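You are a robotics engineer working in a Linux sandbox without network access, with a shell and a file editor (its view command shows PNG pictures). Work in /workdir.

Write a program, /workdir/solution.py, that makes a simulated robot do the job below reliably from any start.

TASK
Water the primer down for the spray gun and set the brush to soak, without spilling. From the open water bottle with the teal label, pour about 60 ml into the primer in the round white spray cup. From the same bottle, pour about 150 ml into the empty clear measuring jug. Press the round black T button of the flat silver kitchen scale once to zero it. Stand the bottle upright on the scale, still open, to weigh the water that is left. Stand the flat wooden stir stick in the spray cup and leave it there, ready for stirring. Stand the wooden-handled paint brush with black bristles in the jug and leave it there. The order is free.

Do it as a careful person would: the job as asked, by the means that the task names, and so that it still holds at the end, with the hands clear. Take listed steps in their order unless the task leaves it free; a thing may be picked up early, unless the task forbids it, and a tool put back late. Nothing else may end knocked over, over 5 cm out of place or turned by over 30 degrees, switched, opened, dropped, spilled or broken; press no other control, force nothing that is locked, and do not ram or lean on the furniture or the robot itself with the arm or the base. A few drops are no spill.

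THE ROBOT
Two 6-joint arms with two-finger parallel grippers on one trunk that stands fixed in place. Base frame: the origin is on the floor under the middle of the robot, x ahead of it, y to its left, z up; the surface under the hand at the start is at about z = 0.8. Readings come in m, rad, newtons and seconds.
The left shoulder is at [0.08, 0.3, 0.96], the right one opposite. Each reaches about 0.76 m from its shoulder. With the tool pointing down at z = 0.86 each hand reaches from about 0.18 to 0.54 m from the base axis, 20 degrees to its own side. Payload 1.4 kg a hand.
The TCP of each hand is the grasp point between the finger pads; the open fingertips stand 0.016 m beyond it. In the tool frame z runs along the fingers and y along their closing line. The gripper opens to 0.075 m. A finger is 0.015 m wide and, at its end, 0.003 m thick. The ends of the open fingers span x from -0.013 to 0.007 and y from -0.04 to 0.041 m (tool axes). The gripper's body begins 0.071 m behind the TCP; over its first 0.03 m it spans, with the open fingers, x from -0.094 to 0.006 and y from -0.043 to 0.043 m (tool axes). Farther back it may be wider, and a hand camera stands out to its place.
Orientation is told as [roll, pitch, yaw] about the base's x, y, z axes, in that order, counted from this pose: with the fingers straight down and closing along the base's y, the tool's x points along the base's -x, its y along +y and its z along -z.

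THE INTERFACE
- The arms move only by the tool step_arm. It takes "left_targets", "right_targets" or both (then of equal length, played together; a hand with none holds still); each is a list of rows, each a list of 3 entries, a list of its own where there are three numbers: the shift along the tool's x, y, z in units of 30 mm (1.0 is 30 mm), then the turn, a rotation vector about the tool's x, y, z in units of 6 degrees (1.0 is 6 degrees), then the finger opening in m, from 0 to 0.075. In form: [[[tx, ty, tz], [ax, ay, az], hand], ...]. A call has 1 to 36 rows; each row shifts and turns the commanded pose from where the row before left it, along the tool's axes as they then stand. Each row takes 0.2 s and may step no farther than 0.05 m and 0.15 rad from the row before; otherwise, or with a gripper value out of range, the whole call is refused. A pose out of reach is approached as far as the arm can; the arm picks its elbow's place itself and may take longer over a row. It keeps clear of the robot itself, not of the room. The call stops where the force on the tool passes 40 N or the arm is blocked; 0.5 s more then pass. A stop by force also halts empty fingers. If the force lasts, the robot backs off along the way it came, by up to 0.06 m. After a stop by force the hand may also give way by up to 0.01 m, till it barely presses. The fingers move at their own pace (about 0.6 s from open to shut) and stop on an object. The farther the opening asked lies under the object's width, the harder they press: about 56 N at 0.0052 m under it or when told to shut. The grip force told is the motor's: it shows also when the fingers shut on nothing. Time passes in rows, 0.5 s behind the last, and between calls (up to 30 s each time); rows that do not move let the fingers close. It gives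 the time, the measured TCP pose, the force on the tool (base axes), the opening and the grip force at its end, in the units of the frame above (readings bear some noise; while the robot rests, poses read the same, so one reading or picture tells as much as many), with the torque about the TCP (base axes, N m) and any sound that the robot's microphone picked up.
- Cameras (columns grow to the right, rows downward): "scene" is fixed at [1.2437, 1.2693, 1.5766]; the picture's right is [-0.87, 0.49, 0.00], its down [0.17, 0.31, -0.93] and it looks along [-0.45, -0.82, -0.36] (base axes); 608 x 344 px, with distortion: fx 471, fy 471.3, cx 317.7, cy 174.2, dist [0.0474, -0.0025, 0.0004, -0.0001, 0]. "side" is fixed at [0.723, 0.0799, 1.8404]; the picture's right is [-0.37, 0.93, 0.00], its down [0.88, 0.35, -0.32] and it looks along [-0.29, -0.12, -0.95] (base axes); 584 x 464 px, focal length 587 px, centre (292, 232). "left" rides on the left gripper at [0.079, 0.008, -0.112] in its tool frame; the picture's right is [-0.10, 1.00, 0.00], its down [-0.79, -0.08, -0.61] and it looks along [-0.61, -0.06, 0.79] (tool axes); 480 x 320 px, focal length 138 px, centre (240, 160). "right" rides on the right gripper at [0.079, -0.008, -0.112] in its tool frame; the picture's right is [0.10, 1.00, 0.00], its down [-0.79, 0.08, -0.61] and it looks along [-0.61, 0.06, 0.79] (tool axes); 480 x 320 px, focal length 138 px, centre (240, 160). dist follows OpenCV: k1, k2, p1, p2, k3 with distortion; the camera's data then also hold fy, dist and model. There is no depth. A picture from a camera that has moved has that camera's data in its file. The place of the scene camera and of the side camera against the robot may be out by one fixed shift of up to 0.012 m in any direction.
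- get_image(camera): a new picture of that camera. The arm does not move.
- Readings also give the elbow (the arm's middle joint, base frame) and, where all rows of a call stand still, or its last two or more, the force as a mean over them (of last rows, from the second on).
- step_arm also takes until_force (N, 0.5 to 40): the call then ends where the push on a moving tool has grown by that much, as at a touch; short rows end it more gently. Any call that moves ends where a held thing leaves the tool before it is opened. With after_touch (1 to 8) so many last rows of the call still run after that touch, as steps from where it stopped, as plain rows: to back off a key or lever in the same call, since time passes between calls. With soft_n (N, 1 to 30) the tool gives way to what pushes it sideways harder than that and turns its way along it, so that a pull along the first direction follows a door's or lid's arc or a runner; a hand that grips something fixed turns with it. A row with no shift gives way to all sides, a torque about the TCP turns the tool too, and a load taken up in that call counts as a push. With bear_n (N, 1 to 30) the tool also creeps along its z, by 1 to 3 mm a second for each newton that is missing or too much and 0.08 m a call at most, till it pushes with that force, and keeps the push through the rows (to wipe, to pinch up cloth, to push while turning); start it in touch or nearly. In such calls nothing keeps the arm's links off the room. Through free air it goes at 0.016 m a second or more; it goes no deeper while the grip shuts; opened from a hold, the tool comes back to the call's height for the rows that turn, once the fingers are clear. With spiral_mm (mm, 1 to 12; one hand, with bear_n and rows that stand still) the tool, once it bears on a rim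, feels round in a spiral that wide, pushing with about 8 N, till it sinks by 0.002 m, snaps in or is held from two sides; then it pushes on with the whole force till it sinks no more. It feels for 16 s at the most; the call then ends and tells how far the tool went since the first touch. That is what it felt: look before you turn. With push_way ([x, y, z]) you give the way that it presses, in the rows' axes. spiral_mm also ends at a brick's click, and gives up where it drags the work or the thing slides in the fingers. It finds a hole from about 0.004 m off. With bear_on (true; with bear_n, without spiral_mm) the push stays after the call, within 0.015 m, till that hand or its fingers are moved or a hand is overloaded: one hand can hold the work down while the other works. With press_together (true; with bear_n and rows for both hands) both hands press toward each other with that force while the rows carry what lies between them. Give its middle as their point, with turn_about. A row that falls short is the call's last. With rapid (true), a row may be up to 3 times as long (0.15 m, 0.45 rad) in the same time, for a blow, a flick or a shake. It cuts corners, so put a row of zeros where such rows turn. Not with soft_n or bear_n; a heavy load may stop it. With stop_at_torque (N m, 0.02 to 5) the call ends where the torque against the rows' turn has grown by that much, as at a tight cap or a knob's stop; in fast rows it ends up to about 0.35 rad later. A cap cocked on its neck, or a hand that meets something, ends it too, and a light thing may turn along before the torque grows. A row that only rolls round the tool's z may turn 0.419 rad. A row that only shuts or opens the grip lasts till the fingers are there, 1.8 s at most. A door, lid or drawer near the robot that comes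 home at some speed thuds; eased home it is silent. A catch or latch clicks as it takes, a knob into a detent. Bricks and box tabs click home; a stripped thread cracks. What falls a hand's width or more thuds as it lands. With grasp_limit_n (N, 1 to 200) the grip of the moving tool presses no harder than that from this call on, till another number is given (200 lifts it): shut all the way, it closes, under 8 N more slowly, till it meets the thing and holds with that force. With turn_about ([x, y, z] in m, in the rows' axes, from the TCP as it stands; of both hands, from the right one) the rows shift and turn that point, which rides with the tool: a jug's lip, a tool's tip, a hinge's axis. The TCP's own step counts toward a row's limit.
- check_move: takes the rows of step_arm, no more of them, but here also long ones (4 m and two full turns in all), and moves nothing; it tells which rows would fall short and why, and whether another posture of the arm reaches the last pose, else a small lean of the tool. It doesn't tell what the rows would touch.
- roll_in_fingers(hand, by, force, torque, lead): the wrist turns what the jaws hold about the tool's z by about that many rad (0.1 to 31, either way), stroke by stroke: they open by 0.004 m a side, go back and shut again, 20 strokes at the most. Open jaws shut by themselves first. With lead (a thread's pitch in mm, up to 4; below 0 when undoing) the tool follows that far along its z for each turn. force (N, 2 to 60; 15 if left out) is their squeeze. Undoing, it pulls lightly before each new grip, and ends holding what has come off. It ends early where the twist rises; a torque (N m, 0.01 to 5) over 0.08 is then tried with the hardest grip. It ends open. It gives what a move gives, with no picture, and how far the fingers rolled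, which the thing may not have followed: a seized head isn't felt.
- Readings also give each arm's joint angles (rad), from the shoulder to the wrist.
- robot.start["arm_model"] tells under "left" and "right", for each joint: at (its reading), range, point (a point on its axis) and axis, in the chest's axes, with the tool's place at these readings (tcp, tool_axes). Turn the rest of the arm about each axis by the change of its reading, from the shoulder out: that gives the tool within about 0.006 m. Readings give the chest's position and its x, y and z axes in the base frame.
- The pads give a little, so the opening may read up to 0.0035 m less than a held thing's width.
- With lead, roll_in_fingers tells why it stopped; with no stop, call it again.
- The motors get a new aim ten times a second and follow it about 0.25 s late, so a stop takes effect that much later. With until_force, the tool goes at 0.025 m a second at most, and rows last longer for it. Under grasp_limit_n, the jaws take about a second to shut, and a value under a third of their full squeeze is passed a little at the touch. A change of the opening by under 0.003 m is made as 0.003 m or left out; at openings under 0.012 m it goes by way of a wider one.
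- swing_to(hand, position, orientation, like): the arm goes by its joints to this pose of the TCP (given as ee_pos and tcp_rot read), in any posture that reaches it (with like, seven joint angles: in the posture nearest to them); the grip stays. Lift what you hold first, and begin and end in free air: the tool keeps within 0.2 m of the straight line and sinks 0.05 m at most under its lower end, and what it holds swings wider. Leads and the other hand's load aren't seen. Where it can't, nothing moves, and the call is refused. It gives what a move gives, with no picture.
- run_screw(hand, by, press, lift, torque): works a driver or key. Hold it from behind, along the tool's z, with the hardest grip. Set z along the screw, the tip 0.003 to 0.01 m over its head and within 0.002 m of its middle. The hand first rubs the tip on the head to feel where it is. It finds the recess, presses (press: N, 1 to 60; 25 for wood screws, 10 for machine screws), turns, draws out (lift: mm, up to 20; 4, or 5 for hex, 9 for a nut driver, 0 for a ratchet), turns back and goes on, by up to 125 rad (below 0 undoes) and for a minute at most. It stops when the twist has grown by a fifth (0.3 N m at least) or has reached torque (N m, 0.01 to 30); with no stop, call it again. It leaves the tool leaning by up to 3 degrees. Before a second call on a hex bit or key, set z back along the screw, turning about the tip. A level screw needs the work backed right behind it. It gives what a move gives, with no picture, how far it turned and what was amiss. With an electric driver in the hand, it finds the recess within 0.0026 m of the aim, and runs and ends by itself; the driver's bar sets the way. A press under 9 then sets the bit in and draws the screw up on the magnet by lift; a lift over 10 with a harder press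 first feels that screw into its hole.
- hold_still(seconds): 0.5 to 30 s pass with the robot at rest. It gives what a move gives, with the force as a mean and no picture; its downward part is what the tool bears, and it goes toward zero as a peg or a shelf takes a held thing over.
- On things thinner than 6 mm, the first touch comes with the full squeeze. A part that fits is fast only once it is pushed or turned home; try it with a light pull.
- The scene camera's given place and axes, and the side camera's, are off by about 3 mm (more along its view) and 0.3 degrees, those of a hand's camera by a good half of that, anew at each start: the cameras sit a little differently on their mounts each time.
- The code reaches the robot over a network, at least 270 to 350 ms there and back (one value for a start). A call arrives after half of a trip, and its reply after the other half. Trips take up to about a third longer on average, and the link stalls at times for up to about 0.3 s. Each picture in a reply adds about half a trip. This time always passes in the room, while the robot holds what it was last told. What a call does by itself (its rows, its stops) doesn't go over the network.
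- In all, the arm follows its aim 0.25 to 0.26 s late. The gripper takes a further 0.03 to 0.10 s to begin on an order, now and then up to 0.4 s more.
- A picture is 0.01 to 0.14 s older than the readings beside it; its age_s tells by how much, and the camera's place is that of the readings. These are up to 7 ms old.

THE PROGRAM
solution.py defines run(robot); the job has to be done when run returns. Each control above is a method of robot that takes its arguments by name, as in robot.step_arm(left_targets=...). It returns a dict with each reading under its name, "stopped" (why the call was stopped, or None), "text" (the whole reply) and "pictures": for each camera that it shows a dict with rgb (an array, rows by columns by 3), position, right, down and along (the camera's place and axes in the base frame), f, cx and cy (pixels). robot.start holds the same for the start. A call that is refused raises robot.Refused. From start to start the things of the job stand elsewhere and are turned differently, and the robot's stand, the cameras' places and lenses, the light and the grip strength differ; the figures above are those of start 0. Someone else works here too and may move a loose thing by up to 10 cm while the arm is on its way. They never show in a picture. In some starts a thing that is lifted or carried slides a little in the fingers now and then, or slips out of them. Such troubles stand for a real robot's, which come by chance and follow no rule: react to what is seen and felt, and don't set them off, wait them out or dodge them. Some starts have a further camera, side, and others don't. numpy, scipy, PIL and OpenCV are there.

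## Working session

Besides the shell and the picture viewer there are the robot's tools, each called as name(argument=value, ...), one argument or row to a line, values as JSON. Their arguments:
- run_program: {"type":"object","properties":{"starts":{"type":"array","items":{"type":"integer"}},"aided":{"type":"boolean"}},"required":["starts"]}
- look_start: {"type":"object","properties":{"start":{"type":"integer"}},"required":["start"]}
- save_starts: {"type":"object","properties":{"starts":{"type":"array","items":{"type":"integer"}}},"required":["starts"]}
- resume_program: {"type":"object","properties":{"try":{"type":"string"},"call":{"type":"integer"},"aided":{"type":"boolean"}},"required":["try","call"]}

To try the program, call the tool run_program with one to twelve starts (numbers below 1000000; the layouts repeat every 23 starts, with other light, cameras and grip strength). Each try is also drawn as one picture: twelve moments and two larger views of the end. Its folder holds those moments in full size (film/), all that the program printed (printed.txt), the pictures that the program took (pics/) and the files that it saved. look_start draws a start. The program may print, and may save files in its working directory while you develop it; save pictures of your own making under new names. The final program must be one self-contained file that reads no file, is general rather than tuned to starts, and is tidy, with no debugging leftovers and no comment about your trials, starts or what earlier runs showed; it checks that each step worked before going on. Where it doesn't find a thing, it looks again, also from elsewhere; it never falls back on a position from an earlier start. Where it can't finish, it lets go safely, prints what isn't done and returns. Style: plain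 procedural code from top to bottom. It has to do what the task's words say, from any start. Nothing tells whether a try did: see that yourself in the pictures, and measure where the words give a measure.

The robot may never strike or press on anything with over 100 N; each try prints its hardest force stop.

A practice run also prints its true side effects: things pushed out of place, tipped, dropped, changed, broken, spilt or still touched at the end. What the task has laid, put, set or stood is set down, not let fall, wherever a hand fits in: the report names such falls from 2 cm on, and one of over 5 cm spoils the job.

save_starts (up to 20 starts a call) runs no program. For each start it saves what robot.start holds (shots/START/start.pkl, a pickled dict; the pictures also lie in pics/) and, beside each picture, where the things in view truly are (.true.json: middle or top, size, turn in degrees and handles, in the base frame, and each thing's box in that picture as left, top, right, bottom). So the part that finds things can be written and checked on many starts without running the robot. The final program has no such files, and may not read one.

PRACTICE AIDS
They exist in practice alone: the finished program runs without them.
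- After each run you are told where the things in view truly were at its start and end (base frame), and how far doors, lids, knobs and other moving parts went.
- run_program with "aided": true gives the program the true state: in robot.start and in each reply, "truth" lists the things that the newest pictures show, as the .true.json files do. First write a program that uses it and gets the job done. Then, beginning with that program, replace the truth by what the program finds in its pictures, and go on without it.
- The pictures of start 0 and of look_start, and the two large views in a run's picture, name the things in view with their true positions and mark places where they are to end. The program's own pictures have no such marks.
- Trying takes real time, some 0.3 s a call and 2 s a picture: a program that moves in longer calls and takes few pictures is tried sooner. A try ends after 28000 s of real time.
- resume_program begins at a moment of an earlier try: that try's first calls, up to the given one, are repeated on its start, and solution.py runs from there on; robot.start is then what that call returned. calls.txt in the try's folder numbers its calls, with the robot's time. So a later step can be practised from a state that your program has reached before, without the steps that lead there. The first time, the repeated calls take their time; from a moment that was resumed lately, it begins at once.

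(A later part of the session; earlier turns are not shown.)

```bash
cd /workdir; cat src/e_find.py src/f_plan.py
```

```text
# ---------------------------------------------------------------- finding the things

SURE = {"scale": .45, "bottle": .33, "cup": .38, "jug": .3, "stick": .6, "brush": .42}  # least match
PLAIN = 1.3  # so many times that, a match is beyond doubt


def holder(name):
    return next((hand for hand in HANDS if S[hand]["holds"] == name), None)


def least_match(name, views):
    """The match that is sure; a chance likeness of a tall thing fades as more views are added."""
    return SURE[name] * (min(2 / len(views), 1) ** .75 if name in ROUND else 1)


def fixed_views():
    return [look(camera) for camera in S["fixed"]]


def over_scale(T, middle, half):
    """Whether a pose lies over a rectangle of the scale."""
    return "scale" in S["things"] and (abs((inv(S["things"]["scale"]) @ T)[:2, 3] - middle) < half).all()


def fit_standing(views, name, guess, size):
    """Fit a thing that is on the bench. Wood grain can mimic the brush's outline, but not its black end."""
    pose, match, seen = fit(views, name, guess, on_bench(name, size))
    if name == "brush":
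        spots, shades = carry(pose, stack(np.linspace(.065, .1, 8), 0, .011)), []
        for view in views:
            uv = pixels(view, spots)
            colours = sample(view["rgb"], uv[None])[0, in_picture(view, uv) & ~hidden(view, spots)]
            shades.extend(colours.mean(1) / np.median(view["rgb"]))
        if shades and np.percentile(shades, 25) > .55:
            match /= 2
    return pose, match, seen


def seek(views, name, near, radius):
    """Search for a thing within the arms' reach, if possible round a pose; gives its pose and match."""
    found = (None, 0.0)
    allowed = np.min([norm(GRID - SHOULDER[hand]) for hand in HANDS], 0) < (.84 if name in ROUND else .68)
    if near is not None:
        allowed &= norm(GRID - near[:3, 3]) < radius
    for view in views:
        for guess in candidates(view, name, 3, allowed):
            if name == "bottle" and over_scale(guess, 0, HALF["scale"]):
                guess = shift(z=PAN[2]) @ guess
            pose, match, seen = fit_standing(views, name, guess, .005)
            if seen > 30 and match > found[1]:
                found = (pose, match)
        if found[1] > PLAIN * SURE[name]:
            break
    return found


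def survey(views):
    """Bring the places of the things that stand about up to date; gives those that have moved.

    One view alone is too weak to place a thing: it only tells how well the thing matches where it was.
    """
    moved = []
    for name in SURE:
        if name in S["filled"] or holder(name):
            continue
        known, match, least = S["things"].get(name), 0.0, least_match(name, views)
        if known is not None:
            pose, match, seen = fit_standing(views, name, known, .004)
            if seen < 40 or len(views) < 2:
                S["match"][name] = match if seen >= 40 else 0.0
                continue
        if match < max(least, .88 * S["match"].get(name, 0)):
            other, better = seek(views, name, known, .16)
            if better > max(least, match + .04):
                pose, match = other, better
        S["match"][name] = match
        if match >= least:
            S["things"][name] = pose
            if known is None or norm(pose[:3, 3] - known[:3, 3]) > .018:
                moved.append(name)
    return moved


# The display's signs as pen strokes: x and y by turns, in half millimetres, 22 to a digit.
STROKES = {
    "0": [11, 2, 5, 4, 4, 13, 6, 23, 11, 25, 16, 23, 18, 13, 17, 4, 11, 2],
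    "1": [5, 6, 11, 2, 13, 2, 12, 25, 5, 25, 19, 25],
    "2": [4, 6, 6, 3, 11, 2, 16, 3, 17, 8, 16, 12, 7, 19, 3, 25, 19, 25],
    "3": [4, 5, 7, 3, 11, 2, 16, 3, 18, 7, 14, 13, 9, 13, 14, 13, 18, 18, 18, 23, 11, 25, 6, 24, 4, 21],
    "4": [15, 25, 16, 2, 14, 2, 1, 19, 20, 19],
    "5": [17, 2, 5, 2, 5, 13, 11, 11, 17, 13, 19, 18, 16, 24, 11, 25, 6, 24, 4, 22],
    "6": [17, 4, 12, 2, 6, 4, 3, 13, 5, 23, 11, 25, 17, 23, 18, 17, 15, 12, 11, 12, 5, 14],
    "7": [4, 2, 18, 2, 12, 12, 10, 18, 9, 25],
    "8": [11, 13, 6, 11, 4, 6, 7, 2, 15, 3, 18, 6, 16, 11, 5, 15, 3, 21, 6, 24, 11, 26, 17, 24, 18, 20, 17, 15, 11, 13],
    "9": [4, 23, 10, 25, 16, 23, 19, 14, 16, 4, 11, 2, 5, 4, 4, 10, 6, 15, 11, 16, 17, 12],
    "g": [30, 11, 21, 8, 16, 10, 14, 17, 17, 24, 23, 25, 30, 21, 29, 8, 29, 28, 28, 32, 22, 34, 16, 32],
}


def numeral(grams):
    """How the scale's display shows a number of grams, at a quarter of a millimetre a pixel."""
    image, text = np.zeros((88, 216), np.float32), f"{grams}g"
    zoom = 2.03 if grams > 99 else 2.2
    for place, sign in enumerate(text):
        points = np.reshape(STROKES[sign], (-1, 2)) + (22 * place - 11 * len(text) - 6, -18)
        cv2.polylines(image, [np.int32(8 * (zoom * points + (106, 44)))], False, 1, 7, shift=3)
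    return -blur(image, 3)


def read_display(view, scale):
    """The grams on the display of the scale at this pose, or None where they are not plain."""
    x, y = np.meshgrid(np.arange(-.04, .04, .00025), np.arange(.018, -.018, -.00025))
    grey = sample(view["rgb"], pixels(view, carry(scale, stack(x, y, 0) + DISPLAY))).mean(2).astype(np.float32)
    grey /= blur(cv2.dilate(grey, np.ones((25, 25))), 6) + 1
    numerals = [numeral(grams) for grams in range(600)]
    best = max(numerals, key=lambda image: cv2.matchTemplate(grey, image, cv2.TM_CCOEFF_NORMED).max())
    column, row = cv2.minMaxLoc(cv2.matchTemplate(grey, best, cv2.TM_CCOEFF_NORMED))[3]
    try:
        _, warp = cv2.findTransformECC(best, grey, np.float32([[1, 0, column], [0, 1, row]]), cv2.MOTION_AFFINE)
    except cv2.error:
        return None
    text = cv2.warpAffine(grey, warp, best.shape[::-1], flags=cv2.INTER_LINEAR | cv2.WARP_INVERSE_MAP)
    matches = np.array([np.corrcoef(text.ravel(), image.ravel())[0, 1] for image in numerals])
    grams = int(matches.argmax())
    rival = matches[abs(np.arange(600) - grams) > 3].max()
    return grams if matches[grams] > max(.88, rival + .008) else None


# ---------------------------------------------------------------- keeping clear

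def distance_table(profile):
    """The distance from a round thing, for each millimetre of radius and height."""
    radius, z = np.mgrid[:300, :400] / 1000
    inside = (z <= profile[-1, 0]) & (radius <= np.interp(z, *profile.T))
    return (distance_transform_edt(~inside) - distance_transform_edt(inside)) / 1000


TABLES = {name: distance_table(PROFILE[name]) for name in ROUND}
# A vessel with all the room that a flat thing may take while it leans in it.
FILLED = {"jug": distance_table(np.vstack([PROFILE["jug"], [[.17, .085], [.225, .06]]])),
          "cup": distance_table(np.vstack([PROFILE["cup"], [[.28, .1], [.31, .06]]]))}
COLLAR = distance_table(np.array([[.135, .098], [.137, .07], [.145, .07]]))  # where the jug's handle may be
HALF = {"scale": (.085, .11), "stick": (.1525, .014), "brush": (.11, .0255)}


def room(name, spheres, table=None):
    """How far the nearest of some spheres stays from a thing."""
    x, y, z = np.moveaxis(carry(inv(S["things"][name]), spheres[..., :3]), -1, 0)
    if name in ROUND:
        if table is None:
            table = FILLED[name] if name in S["filled"].values() else TABLES[name]
        gaps = table[np.minimum(1000 * np.hypot(x, y), 299).astype(int), np.clip(1000 * z, 0, 399).astype(int)]
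    else:
        middle = THICK[name] / 2
        gaps = norm(np.maximum(stack(abs(x) - HALF[name][0], abs(y) - HALF[name][1], abs(z - middle) - middle), 0))
    return (gaps - spheres[..., 3]).min(-1)


def filling(name):
    """Spheres that fill a thing that can be carried."""
    place, radius = PROFILE[name].T
    along = np.linspace(place[0] + .7 * radius[0], place[-1] - .7 * radius[-1], 12)
    size = np.interp(along, place, radius)
    return stack(0, 0, along, size) if name in ROUND else stack(along, 0, THICK[name] / 2, size)


FORBIDDEN = 100


def crowding(spare):
    """A cost that is zero above 1 and forbidding below 0."""
    return np.maximum(1 - spare, 0) ** 2 + FORBIDDEN * (spare < 0) * (1 - spare)


def nearness(spheres, skip):
    """The cost of spheres that come near the bench or the things on it, other than those in skip."""
    gaps = [room(name, spheres) for name in S["things"] if name not in skip]
    if "bench" not in skip:
        gaps.append((spheres[..., 2] - spheres[..., 3]).min(-1) - TABLE)
    cost = 4 * crowding((np.array(gaps) - .002) / .03).sum(0)
    if "jug" in S["things"] and "jug" not in skip:
        cost = cost + 2 * np.maximum(1 - room("jug", spheres, COLLAR) / .02, 0) ** 2
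    return cost


def risk(hand, T, gap, skip=(), load=None):
    """The cost of tool poses: joints near their limits, the arm or its load (spheres) near things."""
    spheres = body(hand, T, gap)
    if load is not None:
        spheres = np.concatenate([spheres, placed(T, load)], -2)
    q = np.stack([angles(hand, T), solve(hand, shift(*-S["origin"]) @ T)])  # as the motors and as the links lie
    spare = np.minimum(q - LOW, HIGH - q) / (.2, .2, .6, .2, .2, .2)
    spare[..., 2] *= abs(spare[..., 2])  # the reach to spare goes with the square of the elbow's bend
    spare[0, ..., 2] -= np.maximum(.7 * (spare[1] - spare[0])[..., 2] - .22, 0)  # where the two differ, it is unsteady
    spare = np.minimum(spare[0] - (.03, .03, .22, .03, .03, .03), spare[1] - .15)
    return 3 * crowding(spare).sum(-1) + nearness(spheres, skip)


def cheapest(cost, *ranges, count=250):
    """The values within their ranges that cost least, by a narrowing random search, and that cost."""
    rng, (low, high) = np.random.default_rng(0), np.transpose(ranges)
    tries = np.vstack([(low + high) / 2, rng.uniform(low, high, (2 * count, len(low)))])
    for width in (.15, .1, .06, .035, .02, 0):
        costs = cost(*tries.T)
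        elite = tries[np.argsort(costs)[:8]]
        tries = elite[np.arange(count) % 8] + rng.normal(size=(count, len(low))) * width * (high - low)
        tries = np.vstack([elite[:1], np.clip(tries, low, high)])
    return elite[0], costs.min()


def plan(what, cost, *ranges, **options):
    values, least = cheapest(cost, *ranges, **options)
    if least >= FORBIDDEN:
        raise Trouble("no room to " + what)
    return values


def load_of(hand):
    """The spheres of what a hand holds, in the tool's frame."""
    return placed(S[hand]["grip"], filling(S[hand]["holds"])) if S[hand]["holds"] else None


def tilt_of(T):
    return np.arccos(np.clip(T[..., 2, 2], -1, 1))


def overhang(name, T):
    """The cost of carrying a flat thing towards the bench's front edge, which may be right where it lay."""
    x, lay = (placed(pose, filling(name))[..., 0] for pose in (T, S["things"][name]))
    middle, end = lay.mean() + .03 - x.mean(-1), lay.min() - x.min(-1)
    return 800 * np.maximum(middle, 0) ** 2 + 300 * np.maximum(end, 0) ** 2


def travel(hand, goal, gap=None):
    """Go through free air to a pose, bending the way round what stands in it."""
    arm = S[hand]
    start, end, part = arm["q"], angles(hand, goal), np.linspace(0, 1, 21)[:, None]
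    waves = np.sin(np.pi * part * (1, 2, 3)) / (1, 2, 4)

    def ways(*bends):
        return start + part * (end - start) + waves @ stack(*bends).reshape(-1, 3, 6)

    def cost(*bends):
        T = tool(hand, ways(*bends))
        total = risk(hand, T[:, 1:-1], arm["gap"], (arm["holds"],), load_of(hand)).sum(1)
        if arm["holds"] == "bottle":
            tilt = tilt_of(T @ arm["grip"])
            below = placed(T[:, 1:-1] @ arm["grip"], np.array([[0, 0, 0, .026]]))  # room for it to slide
            total += np.minimum(nearness(below, ("bottle",)), 4).sum(1)
            total += crowding((np.maximum(tilt[:, 0], tilt[:, -1]) - tilt.max(1)) / .1 + 1)
        elif arm["holds"]:
            total += overhang(arm["holds"], T[:, 1:-1] @ arm["grip"]).sum(1)
        return total + (stack(*bends) ** 2).sum(-1)

    bends = np.zeros(18)
    if cost(*bends[:, None])[0] > .3:
        bends = plan("move the arm", cost, *18 * [(-.6, .6)], count=120)
    follow(hand, paced(hand, ways(*bends)[0], .025 if arm["holds"] else .04), gap)


def park(hand):
    """Take a hand out of the cameras' way."""
    arm, side = S[hand], 1 if hand == "left" else -1
    if arm["holds"]:
        pose = shift(.45, side * .45, 1.1) @ aim(side * .4, .2)
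    else:
        pose = shift(.29, side * .45, 1.05) @ aim(side * .6, 1.0)
    if norm(untwist(inv(pose) @ tool(hand))) < .1:
        return
    travel(hand, pose)
    command = arm["command"]
    S["last"] = S["robot"].swing_to(
        hand=hand, position=command[:3, 3].tolist(), like=list(S["last"][hand + "_joint angles"]),
        orientation=Rotation.from_matrix((command @ DOWN)[:3, :3]).as_euler("xyz").tolist())


def back_off(hand):
    """Draw a hand clear of what it was working at: an empty one backwards, a laden one upwards."""
    arm, start = S[hand], target(hand)

    def pose(back, up):
        return shift(z=up) @ start @ shift(z=-back)

    def cost(back, up):
        part = np.linspace(.25, 1, 4)[:, None]
        T = pose(part * back, part * up)
        return risk(hand, T, arm["gap"], (arm["holds"],), load_of(hand)).sum(0) + 10 * (back + up)

    way, _ = cheapest(cost, (0, 0 if arm["holds"] else .1), (0, .2))
    if way.sum() > .005:
        glide(hand, pose(*way))
```

```bash
cd /workdir; sed -n 1,360p src/g_task.py
```

```text
# ---------------------------------------------------------------- looking before acting

CLOSE = {"bottle": .25, "scale": .4, "stick": .4, "brush": .35}  # least match in a hand's picture
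HELD = {"bottle": .3, "stick": .5, "brush": .4}  # and of a held thing in the fixed cameras' pictures
# The left arm's joint angles when its camera looks down on the bench from its own side, and from the middle.
LOOKOUTS = np.array([[.36, .2, 1.24, 1.14, -.84, -1.81], [-1.25, .22, 1.22, 1.18, .84, 1.85]])


def lookout(hand, posture):
    """A hand's picture of the bench, from above all that stands on it."""
    travel(hand, tool(hand, posture * (1 if hand == "left" else (-1, 1, 1, 1, -1, -1))), WIDE)
    view = look(hand)
    park(hand)
    return view


def look_around(posture):
    views = [lookout(hand, posture) for hand in HANDS if not S[hand]["holds"]]
    views = [view for view in views if set_right(view, view["T"][:3, 3], .008, .035, .25) is not None]
    for view in views:
        settle(view, .015)
    return views + fixed_views()


def overview():
    """Pictures of the whole bench; the hands' cameras stand in for a missing side camera."""
    return fixed_views() if "side" in S["fixed"] else look_around(LOOKOUTS[0])


def need(*names):
    """Make sure of these things, and of all that might be knocked over; what is unknown is looked for from above."""
    for posture in LOOKOUTS:
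        if len(S["things"]) + len(S["filled"]) < len(SURE):
            survey(look_around(posture))
    for name in ROUND + names:
        if name not in S["things"]:
            raise Trouble(f"the {name} is nowhere to be seen")


def doubt(name):
    """Stop because a thing is not seen at its place, unless it was still there after the last such stop."""
    place, before = S["things"][name][:3, 3], S["doubted"].get(name)
    if before is None or norm(place - before) > .01:
        S["doubted"][name] = place
        raise Trouble(f"the {name} is not seen where it was")


def arrive(hand, pose, gap=None, at=None):
    """Go to a pose in free air, and make sure that nothing was moved meanwhile, least of all the thing at."""
    travel(hand, pose, gap)
    views = fixed_views()
    moved = survey(views)
    if moved:
        raise Trouble(f"the {moved[0]} has been moved")
    if at and S["match"][at] < .7 * SURE[at]:
        doubt(at)
    return views


def sight(hand, name):
    """See how a thing stands to the hand that is about to touch it, with that hand's camera."""
    view, known = look(hand), S["things"][name]
    if name == "bottle":  # glare changes its seeming width, so its distance is hardly left free
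        middle = shift(*known[:3, 3] + .1 * UP) @ turn(z=heading(tool(hand) @ turn(y=-np.pi / 2)))
        pose, match, _ = fit([view], name, known, (.0015, .004, .004, .008, .008, 0), middle)
    else:
        calibrate(hand, view, reading(hand))
        pose, match, _ = fit([view], name, known, on_bench(name, .004))
    if match < CLOSE[name]:
        doubt(name)
    elif name == "bottle":
        S[hand]["offset"] -= ((pose - known) @ (0, 0, .1, 1))[:3]
    else:
        S["things"][name] = pose


def check_hold(hand, views=None):
    """Make sure that the hand still has its thing, and see how it may have slid or swung in the fingers.

    The fixed cameras' views show where the thing is in the room; without them the hand's camera is used.
    """
    arm = S[hand]
    name, T = arm["holds"], tool(hand)
    if opening(hand) < .012:
        raise Trouble(f"the {name} has slipped out")
    spread, least = np.array([.007, .004, .005, .02, .04, .02]), HELD[name]
    if views is None:
        views, spread, least = [look(hand)], np.array([.006, .001, .002, .04, .04, .03]), 1.4 * least
    if name == "bottle":
        spread[[3, 5]] = 0
    views, known = [{**view, "loads": []} for view in views], T @ arm["grip"]
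    x, _, z = arm["grip"][:3, 2 if name == "bottle" else 0]
    pivot = T @ shift(z=TIP / 2) @ turn(y=-np.arctan(z / x))  # its x runs along the thing
    pose, match, _ = fit(views, name, known, spread, pivot)
    if name == "bottle" and norm(untwist(inv(known) @ pose)[3:]) < .045:
        pose, match, _ = fit(views, name, known, spread * (1, 1, 1, 0, 0, 0), pivot)
    for slide in (-.012, .012, -.036, .036):
        slid = pivot @ shift(x=slide) @ inv(pivot) @ known
        rough = fit(views, name, slid, (.012, *spread[1:3], 0, .12, 0), pivot)[0]
        other, better, _ = fit(views, name, rough, spread, pivot)
        if better > match + .06:
            pose, match = other, better
    if match > least:
        arm["grip"] = inv(T) @ pose


def shut(hand, name, force, widths):
    """Close the fingers on a thing and make sure that they have it."""
    gap = S[hand]["gap"]
    stay(hand, 1, gap=0, grasp_limit_n=force)
    stay(hand, 3)
    if not widths[0] < opening(hand) < widths[1]:
        stay(hand, 1, gap=gap)
        raise Trouble(f"the fingers missed the {name}")
    meant = inv(target(hand)) @ S["things"][name]
    miss = untwist(inv(tool(hand)) @ target(hand)) * (1, 0, 1, 0, 1, 0)  # the pads set the rest right
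    S[hand].update(holds=name, grip=twist(miss) @ meant)


def let_go(hand, gap):
    stay(hand, 5, load=0.0)
    stay(hand, 1, gap=gap)
    S[hand]["holds"] = None


# ---------------------------------------------------------------- the scale

def zero_scale():
    """Press the T button till it clicks."""
    hand = "left"

    def touch(yaw, pitch):
        button = carry(S["things"]["scale"], [BUTTON])[0]
        return shift(*button) @ aim(yaw, pitch) @ shift(x=-.004, z=-TIP)

    def cost(yaw, pitch):
        T = touch(yaw, pitch)
        return risk(hand, T, 0, ("scale", "bench")) + risk(hand, shift(z=.07) @ T, 0) + .1 * yaw ** 2

    if S["clicked"]:
        return
    need("scale")
    way = plan("press the button", cost, (-1.5, 1.5), (1.3, 1.42))
    arrive(hand, shift(z=.07) @ touch(*way), 0)
    for height in (.025, .008):
        sight(hand, "scale")
        glide(hand, shift(z=height) @ touch(*way))
    for depth in (.007, .012, .018):
        glide(hand, shift(z=-depth) @ touch(*way), .004)
        S["clicked"] = "click" in S["last"]["text"]
        if S["clicked"]:
            break
    glide(hand, shift(z=.06) @ touch(*way))
    if not S["clicked"]:
        raise Trouble("the button did not click")


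def read_scale():
    """The grams that the scale shows, read from close above, if need be from either side."""
    hand = "left"

    def pose(yaw, pitch, distance):  # the camera sees the display from that distance, just clear of the fingers
        display = shift(*carry(S["things"]["scale"], [DISPLAY])[0])
        return display @ aim(yaw, pitch + .1) @ turn(y=-.1) @ shift(z=-distance) @ turn(y=.1) @ shift(-.079, 0, .112)

    def cost(yaw, pitch, distance):
        return risk(hand, pose(yaw, pitch, distance), WIDE) + 40 * distance - pitch + .1 * yaw ** 2

    for yaws in ((-1.7, 0), (0, 1.7)):
        way, least = cheapest(cost, yaws, (.8, 1.47), (.14, .25))
        if least < FORBIDDEN:
            travel(hand, pose(*way), WIDE)
            for slack in (1, 2):
                view, spread = look(hand), slack * np.array([.006, .006, .004, .025, .025, .04])
                grams = read_display(view, fit([view], "scale", S["things"]["scale"], spread, tool(hand))[0])
                if grams is not None and EMPTY < grams < S.get("grams", 600) + 4:
                    return grams
    raise Trouble("the scale cannot be read")


# ---------------------------------------------------------------- the bottle

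WANTED = {"jug": 150, "cup": 60}  # ml
NEAR_ENOUGH = {"jug": 8, "cup": 5}
LEEWAY = {"jug": .028, "cup": 0}  # how far short of a distant vessel's middle the water may fall
LIP, MOUTH = .011, .199  # the radius and height of the bottle's opening
EMPTY = 20  # the bare bottle's grams
LINGER = 18  # the ml that stand above the lip without running over it
DRAIN = 3.5  # the seconds in which the rest of what stands above the lip falls to 1 / e


def on_scale():
    bottle = S["things"]["bottle"]
    return not holder("bottle") and over_scale(bottle, PAN[:2], .04) and bottle[2, 3] > TABLE + PAN[2] / 2


def drawn(T, up, back):
    return shift(z=up) @ T @ shift(z=-back)


def bottle_weight():
    return .0098 * S.get("grams", 360)


def held_at():
    """How far above its foot the bottle is held."""
    return inv(S["left"]["grip"])[2, 3]


def set_down(level):
    """Stand the held bottle straight below, on what is at that level, and let go."""
    hand, arm = "left", S["left"]
    x, y, z = (target(hand) @ arm["grip"])[:3, 3]
    glide(hand, shift(z=level - z - .004) @ target(hand), .005)
    let_go(hand, WIDE)
    S["things"]["bottle"] = shift(x, y, level)


def fetch_bottle():
    """Pinch a bottle that is all but out of reach with the fingertips, and stand it a little nearer."""
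    hand, arm = "left", S["left"]

    def farthest():
        x, y, z = S["things"]["bottle"][:3, 3]
        yaw = np.arctan2(y - SHOULDER[hand][1], x - SHOULDER[hand][0])
        poses = shift(x, y, z + .14) @ turn(z=yaw) @ shift(x=-np.arange(0, .1, .001)) @ aim(0, -.12)
        return poses[np.argmax(angles(hand, poses)[:, 2] > .7)]

    if risk(hand, drawn(farthest(), .01, .04), WIDE, ("bottle",)) >= FORBIDDEN:
        raise Trouble("no room to fetch the bottle")
    arrive(hand, drawn(farthest(), .03, .09), WIDE)
    sight(hand, "bottle")
    grasp = farthest()
    glide(hand, drawn(grasp, .005, .03))
    glide(hand, grasp, .006)
    if norm((grasp - S["things"]["bottle"])[:2, 3]) > .005:
        # A nearly straight elbow is unsteady, so the arm goes to its very limit and back in single steps.
        straight = arm["q"] + (arm["q"][2] - LOW[2]) * np.array([0, .5, -1, .5, 0, 0])
        arm["command"] = arm["command"] @ shift(z=-.008)
        follow(hand, straight[None], 0, grasp_limit_n=2)  # gentle fingers are slow, and arrive after the arm
        time.sleep(1.2)
        follow(hand, np.tile(angles(hand, drawn(grasp, .008, .004)), (4, 1)), grasp_limit_n=12)
        S["things"]["bottle"] = shift(*target(hand)[:2, 3], TABLE)
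    shut(hand, "bottle", 12, (.04, .066))
    glide(hand, drawn(grasp, .015, .04), .004, load=bottle_weight())
    set_down(TABLE)
    glide(hand, drawn(grasp, .03, .12))
    park(hand)
    survey(overview())


def take_bottle():
    """Take the bottle by its middle."""
    hand = "left"

    def grasp(yaw, pitch, height):
        return shift(*S["things"]["bottle"][:3, 3]) @ shift(z=height) @ aim(yaw, pitch) @ shift(z=.004)

    def cost(yaw, pitch, height):
        T = grasp(yaw, pitch, height)
        near = sum(risk(hand, pose, WIDE, ("bottle",)) for pose in (T, drawn(T, .06, .015), drawn(T, 0, .06)))
        return near + risk(hand, drawn(T, .03, .11), WIDE) + ((height - .085) / .03) ** 2

    ranges = (-1.4, 1.2), *(((.22, .22), (.09, .09)) if on_scale() else ((-.05, .35), (.085, .125)))
    for _ in range(2):
        if on_scale() or cheapest(cost, *ranges)[1] < FORBIDDEN:
            break
        fetch_bottle()
    way = plan("take the bottle", cost, *ranges)
    arrive(hand, drawn(grasp(*way), .03, .11), WIDE)
    sight(hand, "bottle")
    glide(hand, drawn(grasp(*way), 0, .06))
    sight(hand, "bottle")
    glide(hand, grasp(*way))
    S["things"]["bottle"] = shift(*S["things"]["bottle"][:3, 3]) @ turn(z=way[0])
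    shut(hand, "bottle", 12, (.048, .066))
    stay(hand, 5, load=bottle_weight())
    glide(hand, drawn(target(hand), .06, .015))
    check_hold(hand, fixed_views())
    if held_at() > .142:
        set_down(S["things"]["bottle"][2, 3])
        raise Trouble("the fingers have slid up to the bottle's shoulder")


def stand_bottle(foot, at=None):
    """Stand the held bottle at the place that foot() gives, and draw the hand back."""
    hand, arm = "left", S["left"]

    def stand(yaw):
        return shift(*foot()) @ turn(z=yaw) @ inv(arm["grip"])

    def cost(yaw):
        T, skip = stand(yaw), ("bottle",)
        return (risk(hand, T, WIDE, skip) + risk(hand, T @ shift(z=-.08), WIDE, skip)
                + risk(hand, shift(z=.045) @ T, WIDE, skip, load_of(hand)))

    yaw, = plan("stand the bottle", cost, (-1.4, 1.2))
    check_hold(hand, arrive(hand, shift(z=.045) @ stand(yaw), at=at))
    glide(hand, shift(z=-.004) @ stand(yaw), .008)
    let_go(hand, WIDE)
    S["things"]["bottle"] = shift(*foot())
    glide(hand, target(hand) @ shift(z=-.08))


def capacity(tilt):
    """The millilitres that stay in the bottle at a tilt."""
    z = np.arange(.0015, MOUTH, .001)
    radius = np.interp(z, *PROFILE["bottle"].T) - .0008
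    level = np.clip((LIP - (MOUTH - z) / np.tan(tilt)) / radius, -1, 1)
    return (radius ** 2 * (np.arccos(level) - level * np.sqrt(1 - level ** 2))).sum() * 1000


def tilt_for(grams):
    """The tilt at which the bottle begins to run when it has this weight."""
    tilts = np.arange(100, 20, -.5) * DEG
    return np.interp(grams - EMPTY - LINGER, [capacity(tilt) for tilt in tilts], tilts) + S["bias"]


def pour(vessel):
    """Tip the held bottle over a vessel for as long as a dose takes that falls safely short of too much.

    Nothing is poured from a bottle that has slid far in the fingers.
    """
    hand, arm = "left", S["left"]
    if held_at() > .11:
        return
    missing = WANTED[vessel] - S["poured"][vessel]
    dose = min(missing, .62 * missing + 4)
    head = max(70, dose + 20)  # the ml that are brought above the lip
    rows = max(round((-DRAIN * np.log(1 - dose / head) - .5) / .2), 0)
    brink, peak = tilt_for(S["grams"]) - 3 * DEG, tilt_for(S["grams"] - head)
    first = brink - 12 * DEG

    def tipped(tilt, toward, spin, height, rise, short):
        middle = S["things"][vessel][:3, 3]
        x, y, _ = (SHOULDER[hand] - middle) / norm(SHOULDER[hand] - middle)
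        lip = shift(short * x, short * y, PROFILE[vessel][-1, 0] + height + rise * (peak - tilt)) @ turn(z=toward)
        bottle = lip @ shift(x=-.01) @ turn(y=tilt) @ shift(x=-LIP, z=-MOUTH) @ turn(z=np.pi / 2 + spin)
        return shift(*middle) @ bottle @ inv(arm["grip"])

    def cost(toward, spin, height, rise, short):
        T = tipped(np.linspace(first, peak, 4)[:, None], toward, spin, height, rise, short)
        return (risk(hand, T, .056, ("bottle",), load_of(hand)).mean(0)
                + 60 * height + 10 * rise + 8 * spin ** 2 + 6000 * short ** 2)

    way = plan("pour", cost, (-2.9, -.8), (-.7, .1), (.03, .1), (0, .15), (0, LEEWAY[vessel]))
    check_hold(hand, arrive(hand, tipped(first, *way), at=vessel))
    if held_at() > .11:
        return
    S["pouring"] = (vessel, None)
    try:
        glide(hand, tipped(brink, *way), .008)
        top = peak + np.clip(brink - tilt_of(tool(hand) @ arm["grip"]), -2 * DEG, 2 * DEG)
        tilts = np.r_[np.linspace(brink, top, 4)[1:], rows * [top], np.linspace(top, first, 8)[1:]]
        follow(hand, angles(hand, tipped(tilts, *way)), load=.0098 * (S["grams"] - dose))
    except Trouble:
        glide(hand, tipped(first, *way))
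        raise
```

```bash
cd /workdir; sed -n 361,680p src/g_task.py
```

```text
    S["pouring"] = (vessel, dose)


def weigh():
    """Stand the bottle on the scale, and book what it has lost since it last stood there."""
    if not on_scale():
        if not holder("bottle"):
            take_bottle()
        stand_bottle(lambda: carry(S["things"]["scale"], [PAN])[0], "scale")
    grams = read_scale()
    if S["pouring"]:
        vessel, dose = S["pouring"]
        S["poured"][vessel] += S["grams"] - grams
        if dose:
            S["bias"] += tilt_for(S["grams"] - dose) - tilt_for(grams)
    S["grams"], S["pouring"] = grams, None


def share_water():
    """Pour and weigh by turns till both vessels have their share; the bottle stays on the scale."""
    need("scale")
    if "grams" not in S or S["pouring"]:
        weigh()
    for vessel in WANTED:
        for _ in range(8):
            if S["poured"][vessel] >= WANTED[vessel] - NEAR_ENOUGH[vessel]:
                break
            if not holder("bottle"):
                take_bottle()
            pour(vessel)
            weigh()
        else:
            raise Trouble(f"the {vessel} does not fill")
    if not on_scale():
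        weigh()
    park("left")


# ---------------------------------------------------------------- the stick and the brush

PLACES = {"stick": (-.12, 0), "brush": (-.085, -.065)}  # where along its length each may be held to stand it
ANYWHERE = {"stick": (-.12, .12), "brush": (.033, .033)}  # and to lay it elsewhere
SLANT = {"stick": .08, "brush": .35}  # how far the fingers may lean along it
LEANS = {"stick": (.07, .14), "brush": (.1, .28)}
LEDGE = {"stick": .023, "brush": .025}  # how far from its vessel's axis each passes the rim when it is let go


def pinch(place, slant, about=0):
    """The tool in the frame of a flat thing, with its camera towards the working end unless turned about."""
    return shift(x=place) @ turn(z=about) @ turn(x=np.pi) @ turn(y=slant) @ shift(z=-TIP)


def gap_for(name, hold):
    near = np.mean(hold[..., 0, 3]) + np.array([-.012, 0, .012])
    return 2 * np.interp(near, *PROFILE[name].T).max() + .016


def standing(name, vessel, yaw, lean, height=0.0):
    """A flat thing that leans towards yaw in a vessel, or is that height above it on its way in.

    Its working end goes through the middle of the mouth, and then it is brought towards the rim.
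    """
    depth = PROFILE[vessel][-1, 0]
    forward = np.clip(1 - height / (depth - .025), 0, 1) * (LEDGE[name] - depth * np.tan(lean))
    floor = shift(*S["things"][vessel][:3, 3] + (height + .004) * UP) @ turn(z=yaw) @ shift(x=forward)
    return floor @ aim(0, lean) @ turn(x=np.pi) @ shift(x=-HALF[name][0], z=-THICK[name] / 2)


def pick_cost(hand, name, lying, hold):
    T, gap = lying @ hold, gap_for(name, hold)
    return risk(hand, T, gap, (name, "bench")) + risk(hand, T @ shift(z=-.06), gap, (name,))


def stand_cost(hand, name, vessel, hold, yaw, lean):
    T, over = (standing(name, vessel, yaw, lean, height) @ hold for height in (0, PROFILE[vessel][-1, 0] + .03))
    return sum(risk(hand, pose, WIDE, (name,)) for pose in (T, over, shift(z=.03) @ T @ shift(z=-.06)))


def pick(hand, name, hold):
    """Take a flat thing off the bench by its edges."""
    def above(height):
        return S["things"][name] @ hold @ shift(z=-height)

    def cost(x, y):
        T = shift(x, y, np.linspace(0, .05, 3)[:, None]) @ above(0)
        return risk(hand, T, gap, (name, "bench"), load_of(hand)).mean(0) + 2000 * (x ** 2 + y ** 2)

    gap = gap_for(name, hold)
    arrive(hand, above(.06), gap)
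    sight(hand, name)
    glide(hand, above(.025))
    sight(hand, name)
    for depth in (.007, .012, .017):  # till the bench bears the fingertips
        glide(hand, above(-depth), .01)
        if (tool(hand) - target(hand))[2, 3] > .004:
            S[hand]["offset"][2] -= (tool(hand) - above(.001))[2, 3]
            break
    shut(hand, name, 40, (gap - .028, gap - .008))
    # It is first drawn out from under whatever may overhang it.
    S["things"][name] = shift(*cheapest(cost, (-.04, .04), (-.04, .04))[0]) @ S["things"][name]
    glide(hand, above(-.002), .008)
    glide(hand, shift(z=.05) @ above(0), .01)
    check_hold(hand)


def lay(hand, lying):
    """Lay the held flat thing on the bench at this pose."""
    name, gap = S[hand]["holds"], min(opening(hand) + .018, WIDE)
    down = lying @ inv(S[hand]["grip"])
    travel(hand, down @ shift(z=-.045))
    glide(hand, shift(z=-.003) @ down, .01)
    let_go(hand, gap)
    S["things"][name] = lying
    glide(hand, target(hand) @ shift(z=-.06))


def best_hold(name, vessel):
    """The cost, hand and hold of the best way to take a flat thing and stand it in the vessel."""
    options = []
    for hand in HANDS:
        def cost(place, slant, yaw, lean):
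            hold = pinch(place, slant)
            return (pick_cost(hand, name, S["things"][name], hold) + stand_cost(hand, name, vessel, hold, yaw, lean)
                    + slant ** 2 + 30 * place ** 2)
        way, least = cheapest(cost, PLACES[name], (-.08, SLANT[name]), (-1.5, 1.5), LEANS[name])
        options.append((least, hand, pinch(*way[:2])))
    return min(options)


def best_move(name):
    """The cost, hand, hold and new pose of the best way to lay a flat thing where it is easier to take."""
    lying, middle, options = S["things"][name], np.mean(ANYWHERE[name]), []

    def laid(yaw, forward, aside):  # never nearer to the bench's front edge
        return shift(forward, aside) @ lying @ shift(x=middle) @ turn(z=yaw) @ shift(x=-middle)

    for hand in HANDS:
        for about in (0, np.pi):
            def cost(place, slant, next_slant, *move):
                hold, new, later = pinch(place, slant, about), laid(*move), pinch(np.mean(PLACES[name]), next_slant)
                return (pick_cost(hand, name, lying, hold) + pick_cost(hand, name, new, hold)
                        + np.min([pick_cost(taker, name, new, later) for taker in HANDS], 0)
                        + nearness(placed(new, filling(name)), (name, "bench")) + slant ** 2 + next_slant ** 2
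                        + 50 * (place - middle) ** 2 + move[0] ** 2 + 50 * (move[1] ** 2 + move[2] ** 2))
            slants = SLANT[name] * np.array([(-1, 1), (.6, 1)])
            way, least = cheapest(cost, ANYWHERE[name], *slants, (-1.5, 1.5), (0, .06), (-.2, .2))
            options.append((least, hand, about, pinch(*way[:2], about), laid(*way[3:])))
    return min(options)


def take_flat(name, vessel):
    """Pick a flat thing up so that it can be stood in the vessel; if need be it is laid better first."""
    least, hand, hold = best_hold(name, vessel)
    if least > 4:
        cost, mover, _, first_hold, lying = best_move(name)
        if cost + 2 < min(least, FORBIDDEN):
            pick(mover, name, first_hold)
            lay(mover, lying)
            least, hand, hold = best_hold(name, vessel)
            if hand != mover:
                park(mover)
    if least >= FORBIDDEN:
        raise Trouble(f"no room to take the {name}")
    pick(hand, name, hold)


def stand_in(name, vessel):
    """Stand a flat thing in a vessel, working end down."""
    if name in S["filled"]:
        return
    need(name)
    if not holder(name):
        take_flat(name, vessel)
    hand = holder(name)
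    arm, depth = S[hand], PROFILE[vessel][-1, 0]
    way = plan(f"stand the {name}", lambda yaw, lean: stand_cost(hand, name, vessel, inv(arm["grip"]), yaw, lean),
               (-1.5, 1.5), LEANS[name])

    def inside(height):
        return standing(name, vessel, *way, height) @ inv(arm["grip"])

    views = arrive(hand, inside(depth + .035), at=vessel)
    check_hold(hand)
    check_hold(hand, views)
    glide(hand, inside(depth + .012))
    check_hold(hand, fixed_views())
    glide(hand, inside(depth + .012))
    glide(hand, inside(depth - .025), .006)
    if tool(hand)[2, 3] > target(hand)[2, 3] + .012:
        raise Trouble(f"the {name} has caught on the rim")
    glide(hand, inside(-.006), .01)
    let_go(hand, WIDE)
    del S["things"][name]
    S["filled"][name] = vessel
    glide(hand, shift(z=.03) @ target(hand) @ shift(z=-.06))
    park(hand)
    lying, match = seek(overview(), name, S["things"][vessel], .22)
    if match > SURE[name]:
        S["things"][name] = lying
        del S["filled"][name]
        raise Trouble(f"the {name} lies on the bench")


# ---------------------------------------------------------------- the job

def stand_in_for_side():
    """Make a hand's picture from above the reference, set right by what the scene camera shows plainly."""
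    views, scene = [lookout("left", LOOKOUTS[1]), lookout("right", LOOKOUTS[0])], look("scene")
    for name in SURE:
        pose, match = seek([scene], name, None, None)
        if match > PLAIN * SURE[name]:
            S["things"][name] = pose
    for swing in (.06, .02, .01):
        for view in views:
            settle(view, swing)
        survey(views + [scene])
    S["reference"] = views[0]


def begin(robot):
    """Take the hands out of the way, set the cameras right and find the things."""
    cameras = [camera for camera in ("side", "scene") if camera in robot.start["pictures"]]
    S.clear()
    S.update(robot=robot, last=robot.start, fixed=dict.fromkeys(cameras, np.eye(4)), things={}, match={}, filled={},
             doubted={}, origin=np.zeros(3), clicked=False, poured=dict.fromkeys(WANTED, 0), pouring=None, bias=0.0)
    for hand in HANDS:
        S[hand] = dict(offset=np.zeros(3), skew=np.zeros(6), sure=False, way=np.zeros(6), gap=WIDE,
                       holds=None, grip=np.eye(4), load=0.0)
        adopt(hand)
    first = {hand: (view_of(hand, robot.start["pictures"][hand]), reading(hand)) for hand in HANDS}
    for hand in HANDS:
        glide(hand, shift(z=.1) @ target(hand), .03)
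        park(hand)
    if "side" in cameras:
        S["reference"], view = look("side"), look("scene")
        correction = set_right(view, view["T"][:3, 3], .008, .006, .17)
        S["fixed"]["scene"] = np.eye(4) if correction is None else correction
    else:
        stand_in_for_side()
    for hand, (view, read) in first.items():
        calibrate(hand, view, read)
        S["origin"] += (tool(hand, solve(hand, read)) - read)[:3, 3] / 2
    views = overview()
    S["things"].clear()
    survey(views)


def recover():
    """After a mishap, draw both hands clear and look at everything afresh."""
    for hand in HANDS:
        if S[hand]["holds"] and opening(hand) < .012:
            S[hand].update(holds=None, load=0.0)
        if not S[hand]["holds"] and not S[hand]["gap"]:  # shut fingers might drag something along
            stay(hand, 1, gap=min(opening(hand) + .025, WIDE))
        back_off(hand)
        park(hand)
    S["match"], views = dict.fromkeys(SURE, 1.0), overview()
    survey(views)
    lost = [name for name in S["things"] if not holder(name) and S["match"][name] < .7 * least_match(name, views)]
    for name in lost:
        del S["things"][name]
    if lost:
        survey(views)


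def put_back():
    """Set what the hands still hold down where it was taken from."""
    for hand in HANDS:
        name = S[hand]["holds"]
        if name == "bottle":
            stand_bottle(lambda: S["things"]["bottle"][:3, 3])
        elif name:
            lay(hand, S["things"][name])
        if name:
            park(hand)


def attempt(step, times):
    """Do a step, starting afresh after each mishap; gives whether it was done."""
    for count in range(times):
        try:
            if count:
                recover()
            step()
            return True
        except (Trouble, S["robot"].Refused) as trouble:
            print("Mishap:", trouble)
    return False


def look_over():
    """See that the bottle is still on the scale, and stand it there again if it is not."""
    survey(overview())
    need("scale")
    if not on_scale():
        weigh()
        park("left")


def run(robot):
    begin(robot)
    steps = {"zeroing the scale": zero_scale, "pouring and weighing the water": share_water,
             "standing the stick in the cup": lambda: stand_in("stick", "cup"),
             "standing the brush in the jug": lambda: stand_in("brush", "jug"),
             "leaving the bottle on the scale": look_over}
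    safe = True
    for what, step in steps.items():
        if not (safe and attempt(step, 8)):
            print("Not done:", what)
            attempt(put_back, 3)
            safe = all(name in S["things"] for name in ROUND)
    print(f"By the scale, the jug got {S['poured']['jug']} ml and the cup {S['poured']['cup']} ml.")
```

```bash
cd /workdir; sed -n '/> stand_in stick/,/> stand_in brush/p' runs/050_start4815/out.txt | cut -c1-220 | head -90; ls runs/050_start4815 runs/050_start4815/film; cat tools/y5.py
```

```text
> stand_in stick cup #172 t=605.3 real=1496
 > take_flat stick cup #172 t=605.3 real=1496
  plan [-0.12   0.08  -0.326  0.074] cost 1223.95
  plan [-0.002  0.002 -0.114  0.108] cost 0.00
  > pick right stick #172 t=605.3 real=1497
   plan bent cost 0.49
     r #172 n=31 at [ 0.278 -0.082  0.876] err [-3 -4 -2] [-1.   0.6  0.1] op 0.044 0.1 F [-2.5, -3.2, 0.1]
   survey sca 0.79/61[ 1 14] bot 0.57/121[-2  5] cup 0.59/64[5 9] jug 0.38/71 sti 0.50/57[1 9] bru 0.45/43[ 2 12] 
   reg right174 q=0.31 [ 2 -2 -1] [-0.  -0.3 -0.4]
   cal right None [-4  6  2] [-1.3 -0.9 -1.2] q=0.31
   fit stick right174 q=0.95 w=91 moved [-1  3  0] [ 0.   0.  -0.4] | vs truth [ 0 11  0] tilt 0.0/0
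     r #175 n=6 at [ 0.277 -0.08   0.841] err [ 0  0 -2] [ 0.  -0.1  0. ] op 0.044 0.1 F [0.5, -0.7, 0.9]
   reg right176 q=0.28 [ 1 -2  1] [-0.2  0.4  0.1]
   cal right None [-4  6  2] [-1.3 -0.9 -1.2] q=0.28
   fit stick right176 q=0.94 w=79 moved [-1 -3  0] [ 0.  0. -0.] | vs truth [-1  9  0] tilt 0.0/0
     r #177 n=7 at [ 0.276 -0.082  0.809] err [0 1 9] [-0.1 -0.1 -0.2] op 0.044 0.1 F [1.3, 3.4, 10.4]
     r #178 n=1 at [ 0.276 -0.082  0.808] err [-2  1  9] [ 0.1  0.5 -0.2] op 0.0269 37.4 F [0.2, 0.9, 9.7]
     r #179 n=3 at [ 0.276 -0.082  0.808] err [-2  1  9] [ 0.1  0.4 -0.2] op 0.0269 37.3 F [0.1, 1.2, 10.0]
   plan [-0.002 -0.   ] cost 0.02
     r #180 n=4 at [ 0.274 -0.083  0.814] err [-2  1  4] [ 0.1  0.3 -0.2] op 0.0269 37.1 F [3.1, 2.2, 1.3]
     r #181 n=10 at [ 0.274 -0.083  0.866] err [-1  0  0] [-0.2  0.5 -0.3] op 0.0269 37.1 F [0.1, -0.2, -1.8]
   fit stick right182 q=0.94 w=60 moved [-2 -2  3] [-1.6 -1.5 -0. ] | vs truth [0 6 4] tilt 2.7/0
   fit stick right182 q=0.94 w=60 moved [ -2 -11   2] [-0.  -2.1  0. ] | vs truth [0 9 3] tilt 2.5/0
   fit stick right182 q=0.94 w=59 moved [ 0 -1  1] [-0.6  0.5  0.1] | vs truth [0 8 4] tilt 2.2/0
   fit stick right182 q=0.94 w=61 moved [0 8 4] [-0.  -1.9  0. ] | vs truth [0 4 4] tilt 2.3/0
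   fit stick right182 q=0.95 w=60 moved [0 0 1] [-0.4  0.6 -0. ] | vs truth [0 4 5] tilt 1.9/0
   fit stick right182 q=0.91 w=58 moved [-1  1 -1] [-0.  -3.5  0. ] | vs truth [ 4 45  0] tilt 3.9/0
   fit stick right182 q=0.91 w=59 moved [0 0 0] [-0.1  0.1  0. ] | vs truth [ 4 45  0] tilt 3.8/0
   fit stick right182 q=0.92 w=60 moved [ 2 30  4] [-0.  -2.2  0. ] | vs truth [0 2 5] tilt 2.6/0
   fit stick right182 q=0.95 w=59 moved [0 1 1] [-0.4  0.9  0. ] | vs truth [0 4 6] tilt 1.9/0
 plan [-0.172  0.135] cost 0.00
 plan bent cost 0.40
   r #184 n=42 at [ 0.48  -0.05   1.115] err [ 0  1 -4] [-0.4  0.5 -0.1] op 0.0269 37.1 F [-2.6, -3.6, -1.5]
 survey sca 0.82/61[ 1 14] bot 0.61/121[-2  5] cup 0.60/64[5 9] jug 0.38/72 bru 0.44/43[ 2 12] 
 fit stick right186 q=0.92 w=58 moved [ 5 -2  1] [ 1.9  1.  -0.3] | vs truth [6 2 2] tilt 82.9/84
 fit stick right186 q=0.91 w=57 moved [  4  -2 -10] [-0.   0.6  0. ] | vs truth [7 2 3] tilt 82.5/84
 fit stick right186 q=0.95 w=59 moved [ 2 -1  1] [ 0.7  0.3 -0.2] | vs truth [9 1 3] tilt 82.8/84
 fit stick right186 q=0.91 w=57 moved [ 7 -2 13] [-0.   2.   0.1] | vs truth [7 2 2] tilt 83.9/84
 fit stick right186 q=0.95 w=59 moved [ 2 -1  1] [ 0.7 -1.  -0.3] | vs truth [9 1 3] tilt 82.9/84
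 fit stick right186 q=0.80 w=51 moved [ 3 -2  6] [-0.   3.4  0.1] | vs truth [ 9  2 43] tilt 85.2/84
 fit stick right186 q=0.94 w=52 moved [ 2 -2  2] [ 1.  -0.6 -0.9] | vs truth [11  0 45] tilt 84.6/84
 fit stick right186 q=0.75 w=62 moved [ 7 -3 -2] [-0.   6.2  0.2] | vs truth [  3   2 -36] tilt 88.1/84
 fit stick right186 q=0.80 w=58 moved [1 0 0] [ 0.2  0.  -0.3] | vs truth [  4   2 -36] tilt 88.1/84
 fit stick scene185 q=1.08 w=84 moved [2 1 1] [-3.   0.6  0. ] | vs truth [8 3 3] tilt 83.5/84
 fit stick scene185 q=0.98 w=84 moved [  0   1 -11] [-0.   0.6 -0. ] | vs truth [8 3 3] tilt 83.5/84
 fit stick scene185 q=1.08 w=87 moved [0 1 0] [-3.   0.  -0.1] | vs truth [9 4 3] tilt 83.5/84
 fit stick scene185 q=0.97 w=84 moved [ 4  1 13] [-0.   0.5 -0. ] | vs truth [8 3 3] tilt 83.5/84
 fit stick scene185 q=1.07 w=86 moved [0 1 0] [-2.6  0.  -0.1] | vs truth [9 4 3] tilt 83.5/84
 fit stick scene185 q=0.82 w=86 moved [1 1 1] [-0.   0.6 -0. ] | vs truth [12  2 39] tilt 83.6/84
 fit stick scene185 q=0.89 w=87 moved [0 1 0] [-2.3 -0.  -0. ] | vs truth [12  3 39] tilt 83.5/84
 fit stick scene185 q=0.81 w=82 moved [3 0 7] [-0.   0.6 -0. ] | vs truth [  5   2 -26] tilt 83.5/84
 fit stick scene185 q=0.92 w=82 moved [1 1 8] [-2.4 -0.1 -0. ] | vs truth [  5   3 -19] tilt 83.5/84
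   r #187 n=5 at [ 0.473 -0.048  1.091] err [ 0 -1 -7] [-1.   0.9 -0.1] op 0.0269 36.7 F [0.1, -1.4, 0.2]
 fit stick scene188 q=1.05 w=81 moved [-1  0  1] [-1.7 -0.2  0.4] | vs truth [8 2 3] tilt 81.4/82
 fit stick scene188 q=1.02 w=81 moved [ -2   0 -11] [ 0. -0. -0.] | vs truth [8 2 3] tilt 81.6/82
 fit stick scene188 q=1.05 w=81 moved [-1  0  0] [-1.6 -0.2  0.4] | vs truth [8 2 3] tilt 81.4/82
 fit stick scene188 q=1.02 w=81 moved [ 2  0 12] [-0.  0.  0.] | vs truth [8 3 2] tilt 81.6/82
 fit stick scene188 q=1.05 w=82 moved [-1  0  1] [-1.6 -0.2  0.4] | vs truth [8 3 3] tilt 81.4/82
 fit stick scene188 q=0.88 w=84 moved [0 1 1] [-0.  0.  0.] | vs truth [14  3 40] tilt 81.6/82
 fit stick scene188 q=0.89 w=86 moved [0 1 0] [-1.3 -0.  -0. ] | vs truth [14  4 40] tilt 81.5/82
 fit stick scene188 q=0.87 w=80 moved [ 2  0 11] [-0.  0.  0.] | vs truth [  5   3 -22] tilt 81.6/82
 fit stick scene188 q=0.94 w=80 moved [1 0 8] [-1.5 -0.   0. ] | vs truth [  6   3 -14] tilt 81.5/82
   r #189 n=3 at [ 0.474 -0.047  1.091] err [ 1  0 -4] [-0.6  0.8  0. ] op 0.0269 36.9 F [-4.0, -6.3, -3.5]
   r #190 n=12 at [ 0.474 -0.047  1.054] err [ 0  1 -5] [-0.4  0.7 -0.1] op 0.0269 36.3 F [0.2, -0.4, 1.3]
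   r #191 n=18 at [ 0.481 -0.048  0.954] err [2 1 9] [ 1.  -1.3 -0.2] op 0.0269 36.8 F [-0.4, 0.1, 5.2]
   r #192 n=5 at [ 0.481 -0.048  0.954] err [2 1 9] [ 1.1 -1.3 -0.2] op 0.0269 36.6 F [-1.4, -0.2, 4.4]
   r #193 n=1 at [ 0.481 -0.048  0.954] err [ 0  0 -4] [-0.3  0.1  0.3] op 0.075 0.0 F [-0.9, -0.7, 1.4]
   r #194 n=10 at [ 0.423 -0.034  0.992] err [-1  0 -2] [-0.5  0.4  0.1] op 0.075 0.2 F [3.0, 3.3, -0.5]
 > park right #195 t=665.4 real=1603
  plan bent cost 2.48
  ! 195 ["right hand out of reach, approached as far as the arm can: row 10 (row 10: the arm would meet the robot's body; short by 0.01 m and 0.035 rad)"]
    r #195 n=36 at [ 0.29 -0.45  1.05] err [  34  373 -170] [-33.8 -23.5  38.7] op 0.075 0.1 F [3.2, 5.0, -1.2]
 > lookout left #197 t=670.9 real=1622
    l #197 n=23 at [0.486 0.31  1.184] err [ 0  0 -3] [-0.1  0.9  0.2] op 0.075 0.1 F [-3.3, -2.0, -3.9]
  > park left #199 t=676.4 real=1635
     l #199 n=23 at [0.29 0.45 1.05] err [-1  0  1] [ 0.3 -0.3 -0.1] op 0.075 0.0 F [0.8, -2.0, 0.2]
 > lookout right #201 t=683.8 real=1641
    r #201 n=23 at [ 0.485 -0.295  1.186] err [-1  1 -2] [ 0.1  0.9 -0. ] op 0.075 0.2 F [-1.5, 0.2, -1.0]
  > park right #203 t=689.3 real=1647
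     r #203 n=23 at [ 0.29 -0.45  1.05] err [0 0 1] [-0.4 -0.5 -0.3] op 0.075 0.0 F [2.2, -1.1, 2.3]
 reg left198 q=0.64 [-2 13 10] [ 0.5 -1.9 -0.5]
 reg right202 q=0.70 [-3  1 11] [ 0.4 -0.   0. ]
 fit all q=0.39
 settle left198 [ 13  -2 -18] [ 1.2 -0.8  1. ]
 fit all q=0.50
 settle right202 [-10 -36  -8] [-2.4  0.7  0.9]
 fit stick left198+right202+scene205 q=0.19 w=215 moved [-3  1  0] [ 0.  0. -1.] | vs truth [-244  -67 -136] tilt 0.0/46
 fit stick left198+right202+scene205 q=0.18 w=162 moved [-1  2  0] [ 0.   0.  -0.5] | vs truth [-114 -114 -136] tilt 0.0/46
 fit stick left198+right202+scene205 q=0.17 w=163 moved [1 1 0] [0. 0. 1.] | vs truth [  64 -143 -136] tilt 0.0/46
 fit stick left198+right202+scene205 q=0.09 w=174 moved [ 4 11  0] [ 0.   0.  -0.7] | vs truth [ -93  -37 -136] tilt 0.0/46
runs/050_start4815:
calls.txt
film
film.png
log.pkl
out.txt
pics
printed.txt
solution.py

runs/050_start4815/film:
00_0s.png
01_88s.png
02_182s.png
03_231s.png
04_308s.png
05_411s.png
06_547s.png
07_643s.png
08_713s.png
09_785s.png
10_877s.png
11_929s.png
from env import *
L=load(sys.argv[1]);n=NAME[sys.argv[2]];p=None
for i,r in enumerate(L):
    t=r['tr'].get(n)
    if t and (p is None or norm(np.subtract(t['centre'],p['centre']))>.0015 or abs(t['yaw']-p['yaw'])>1.5): print(i,r['tag'],r['t'],t['centre'],t['yaw'],t.get('handles'));p=t
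```

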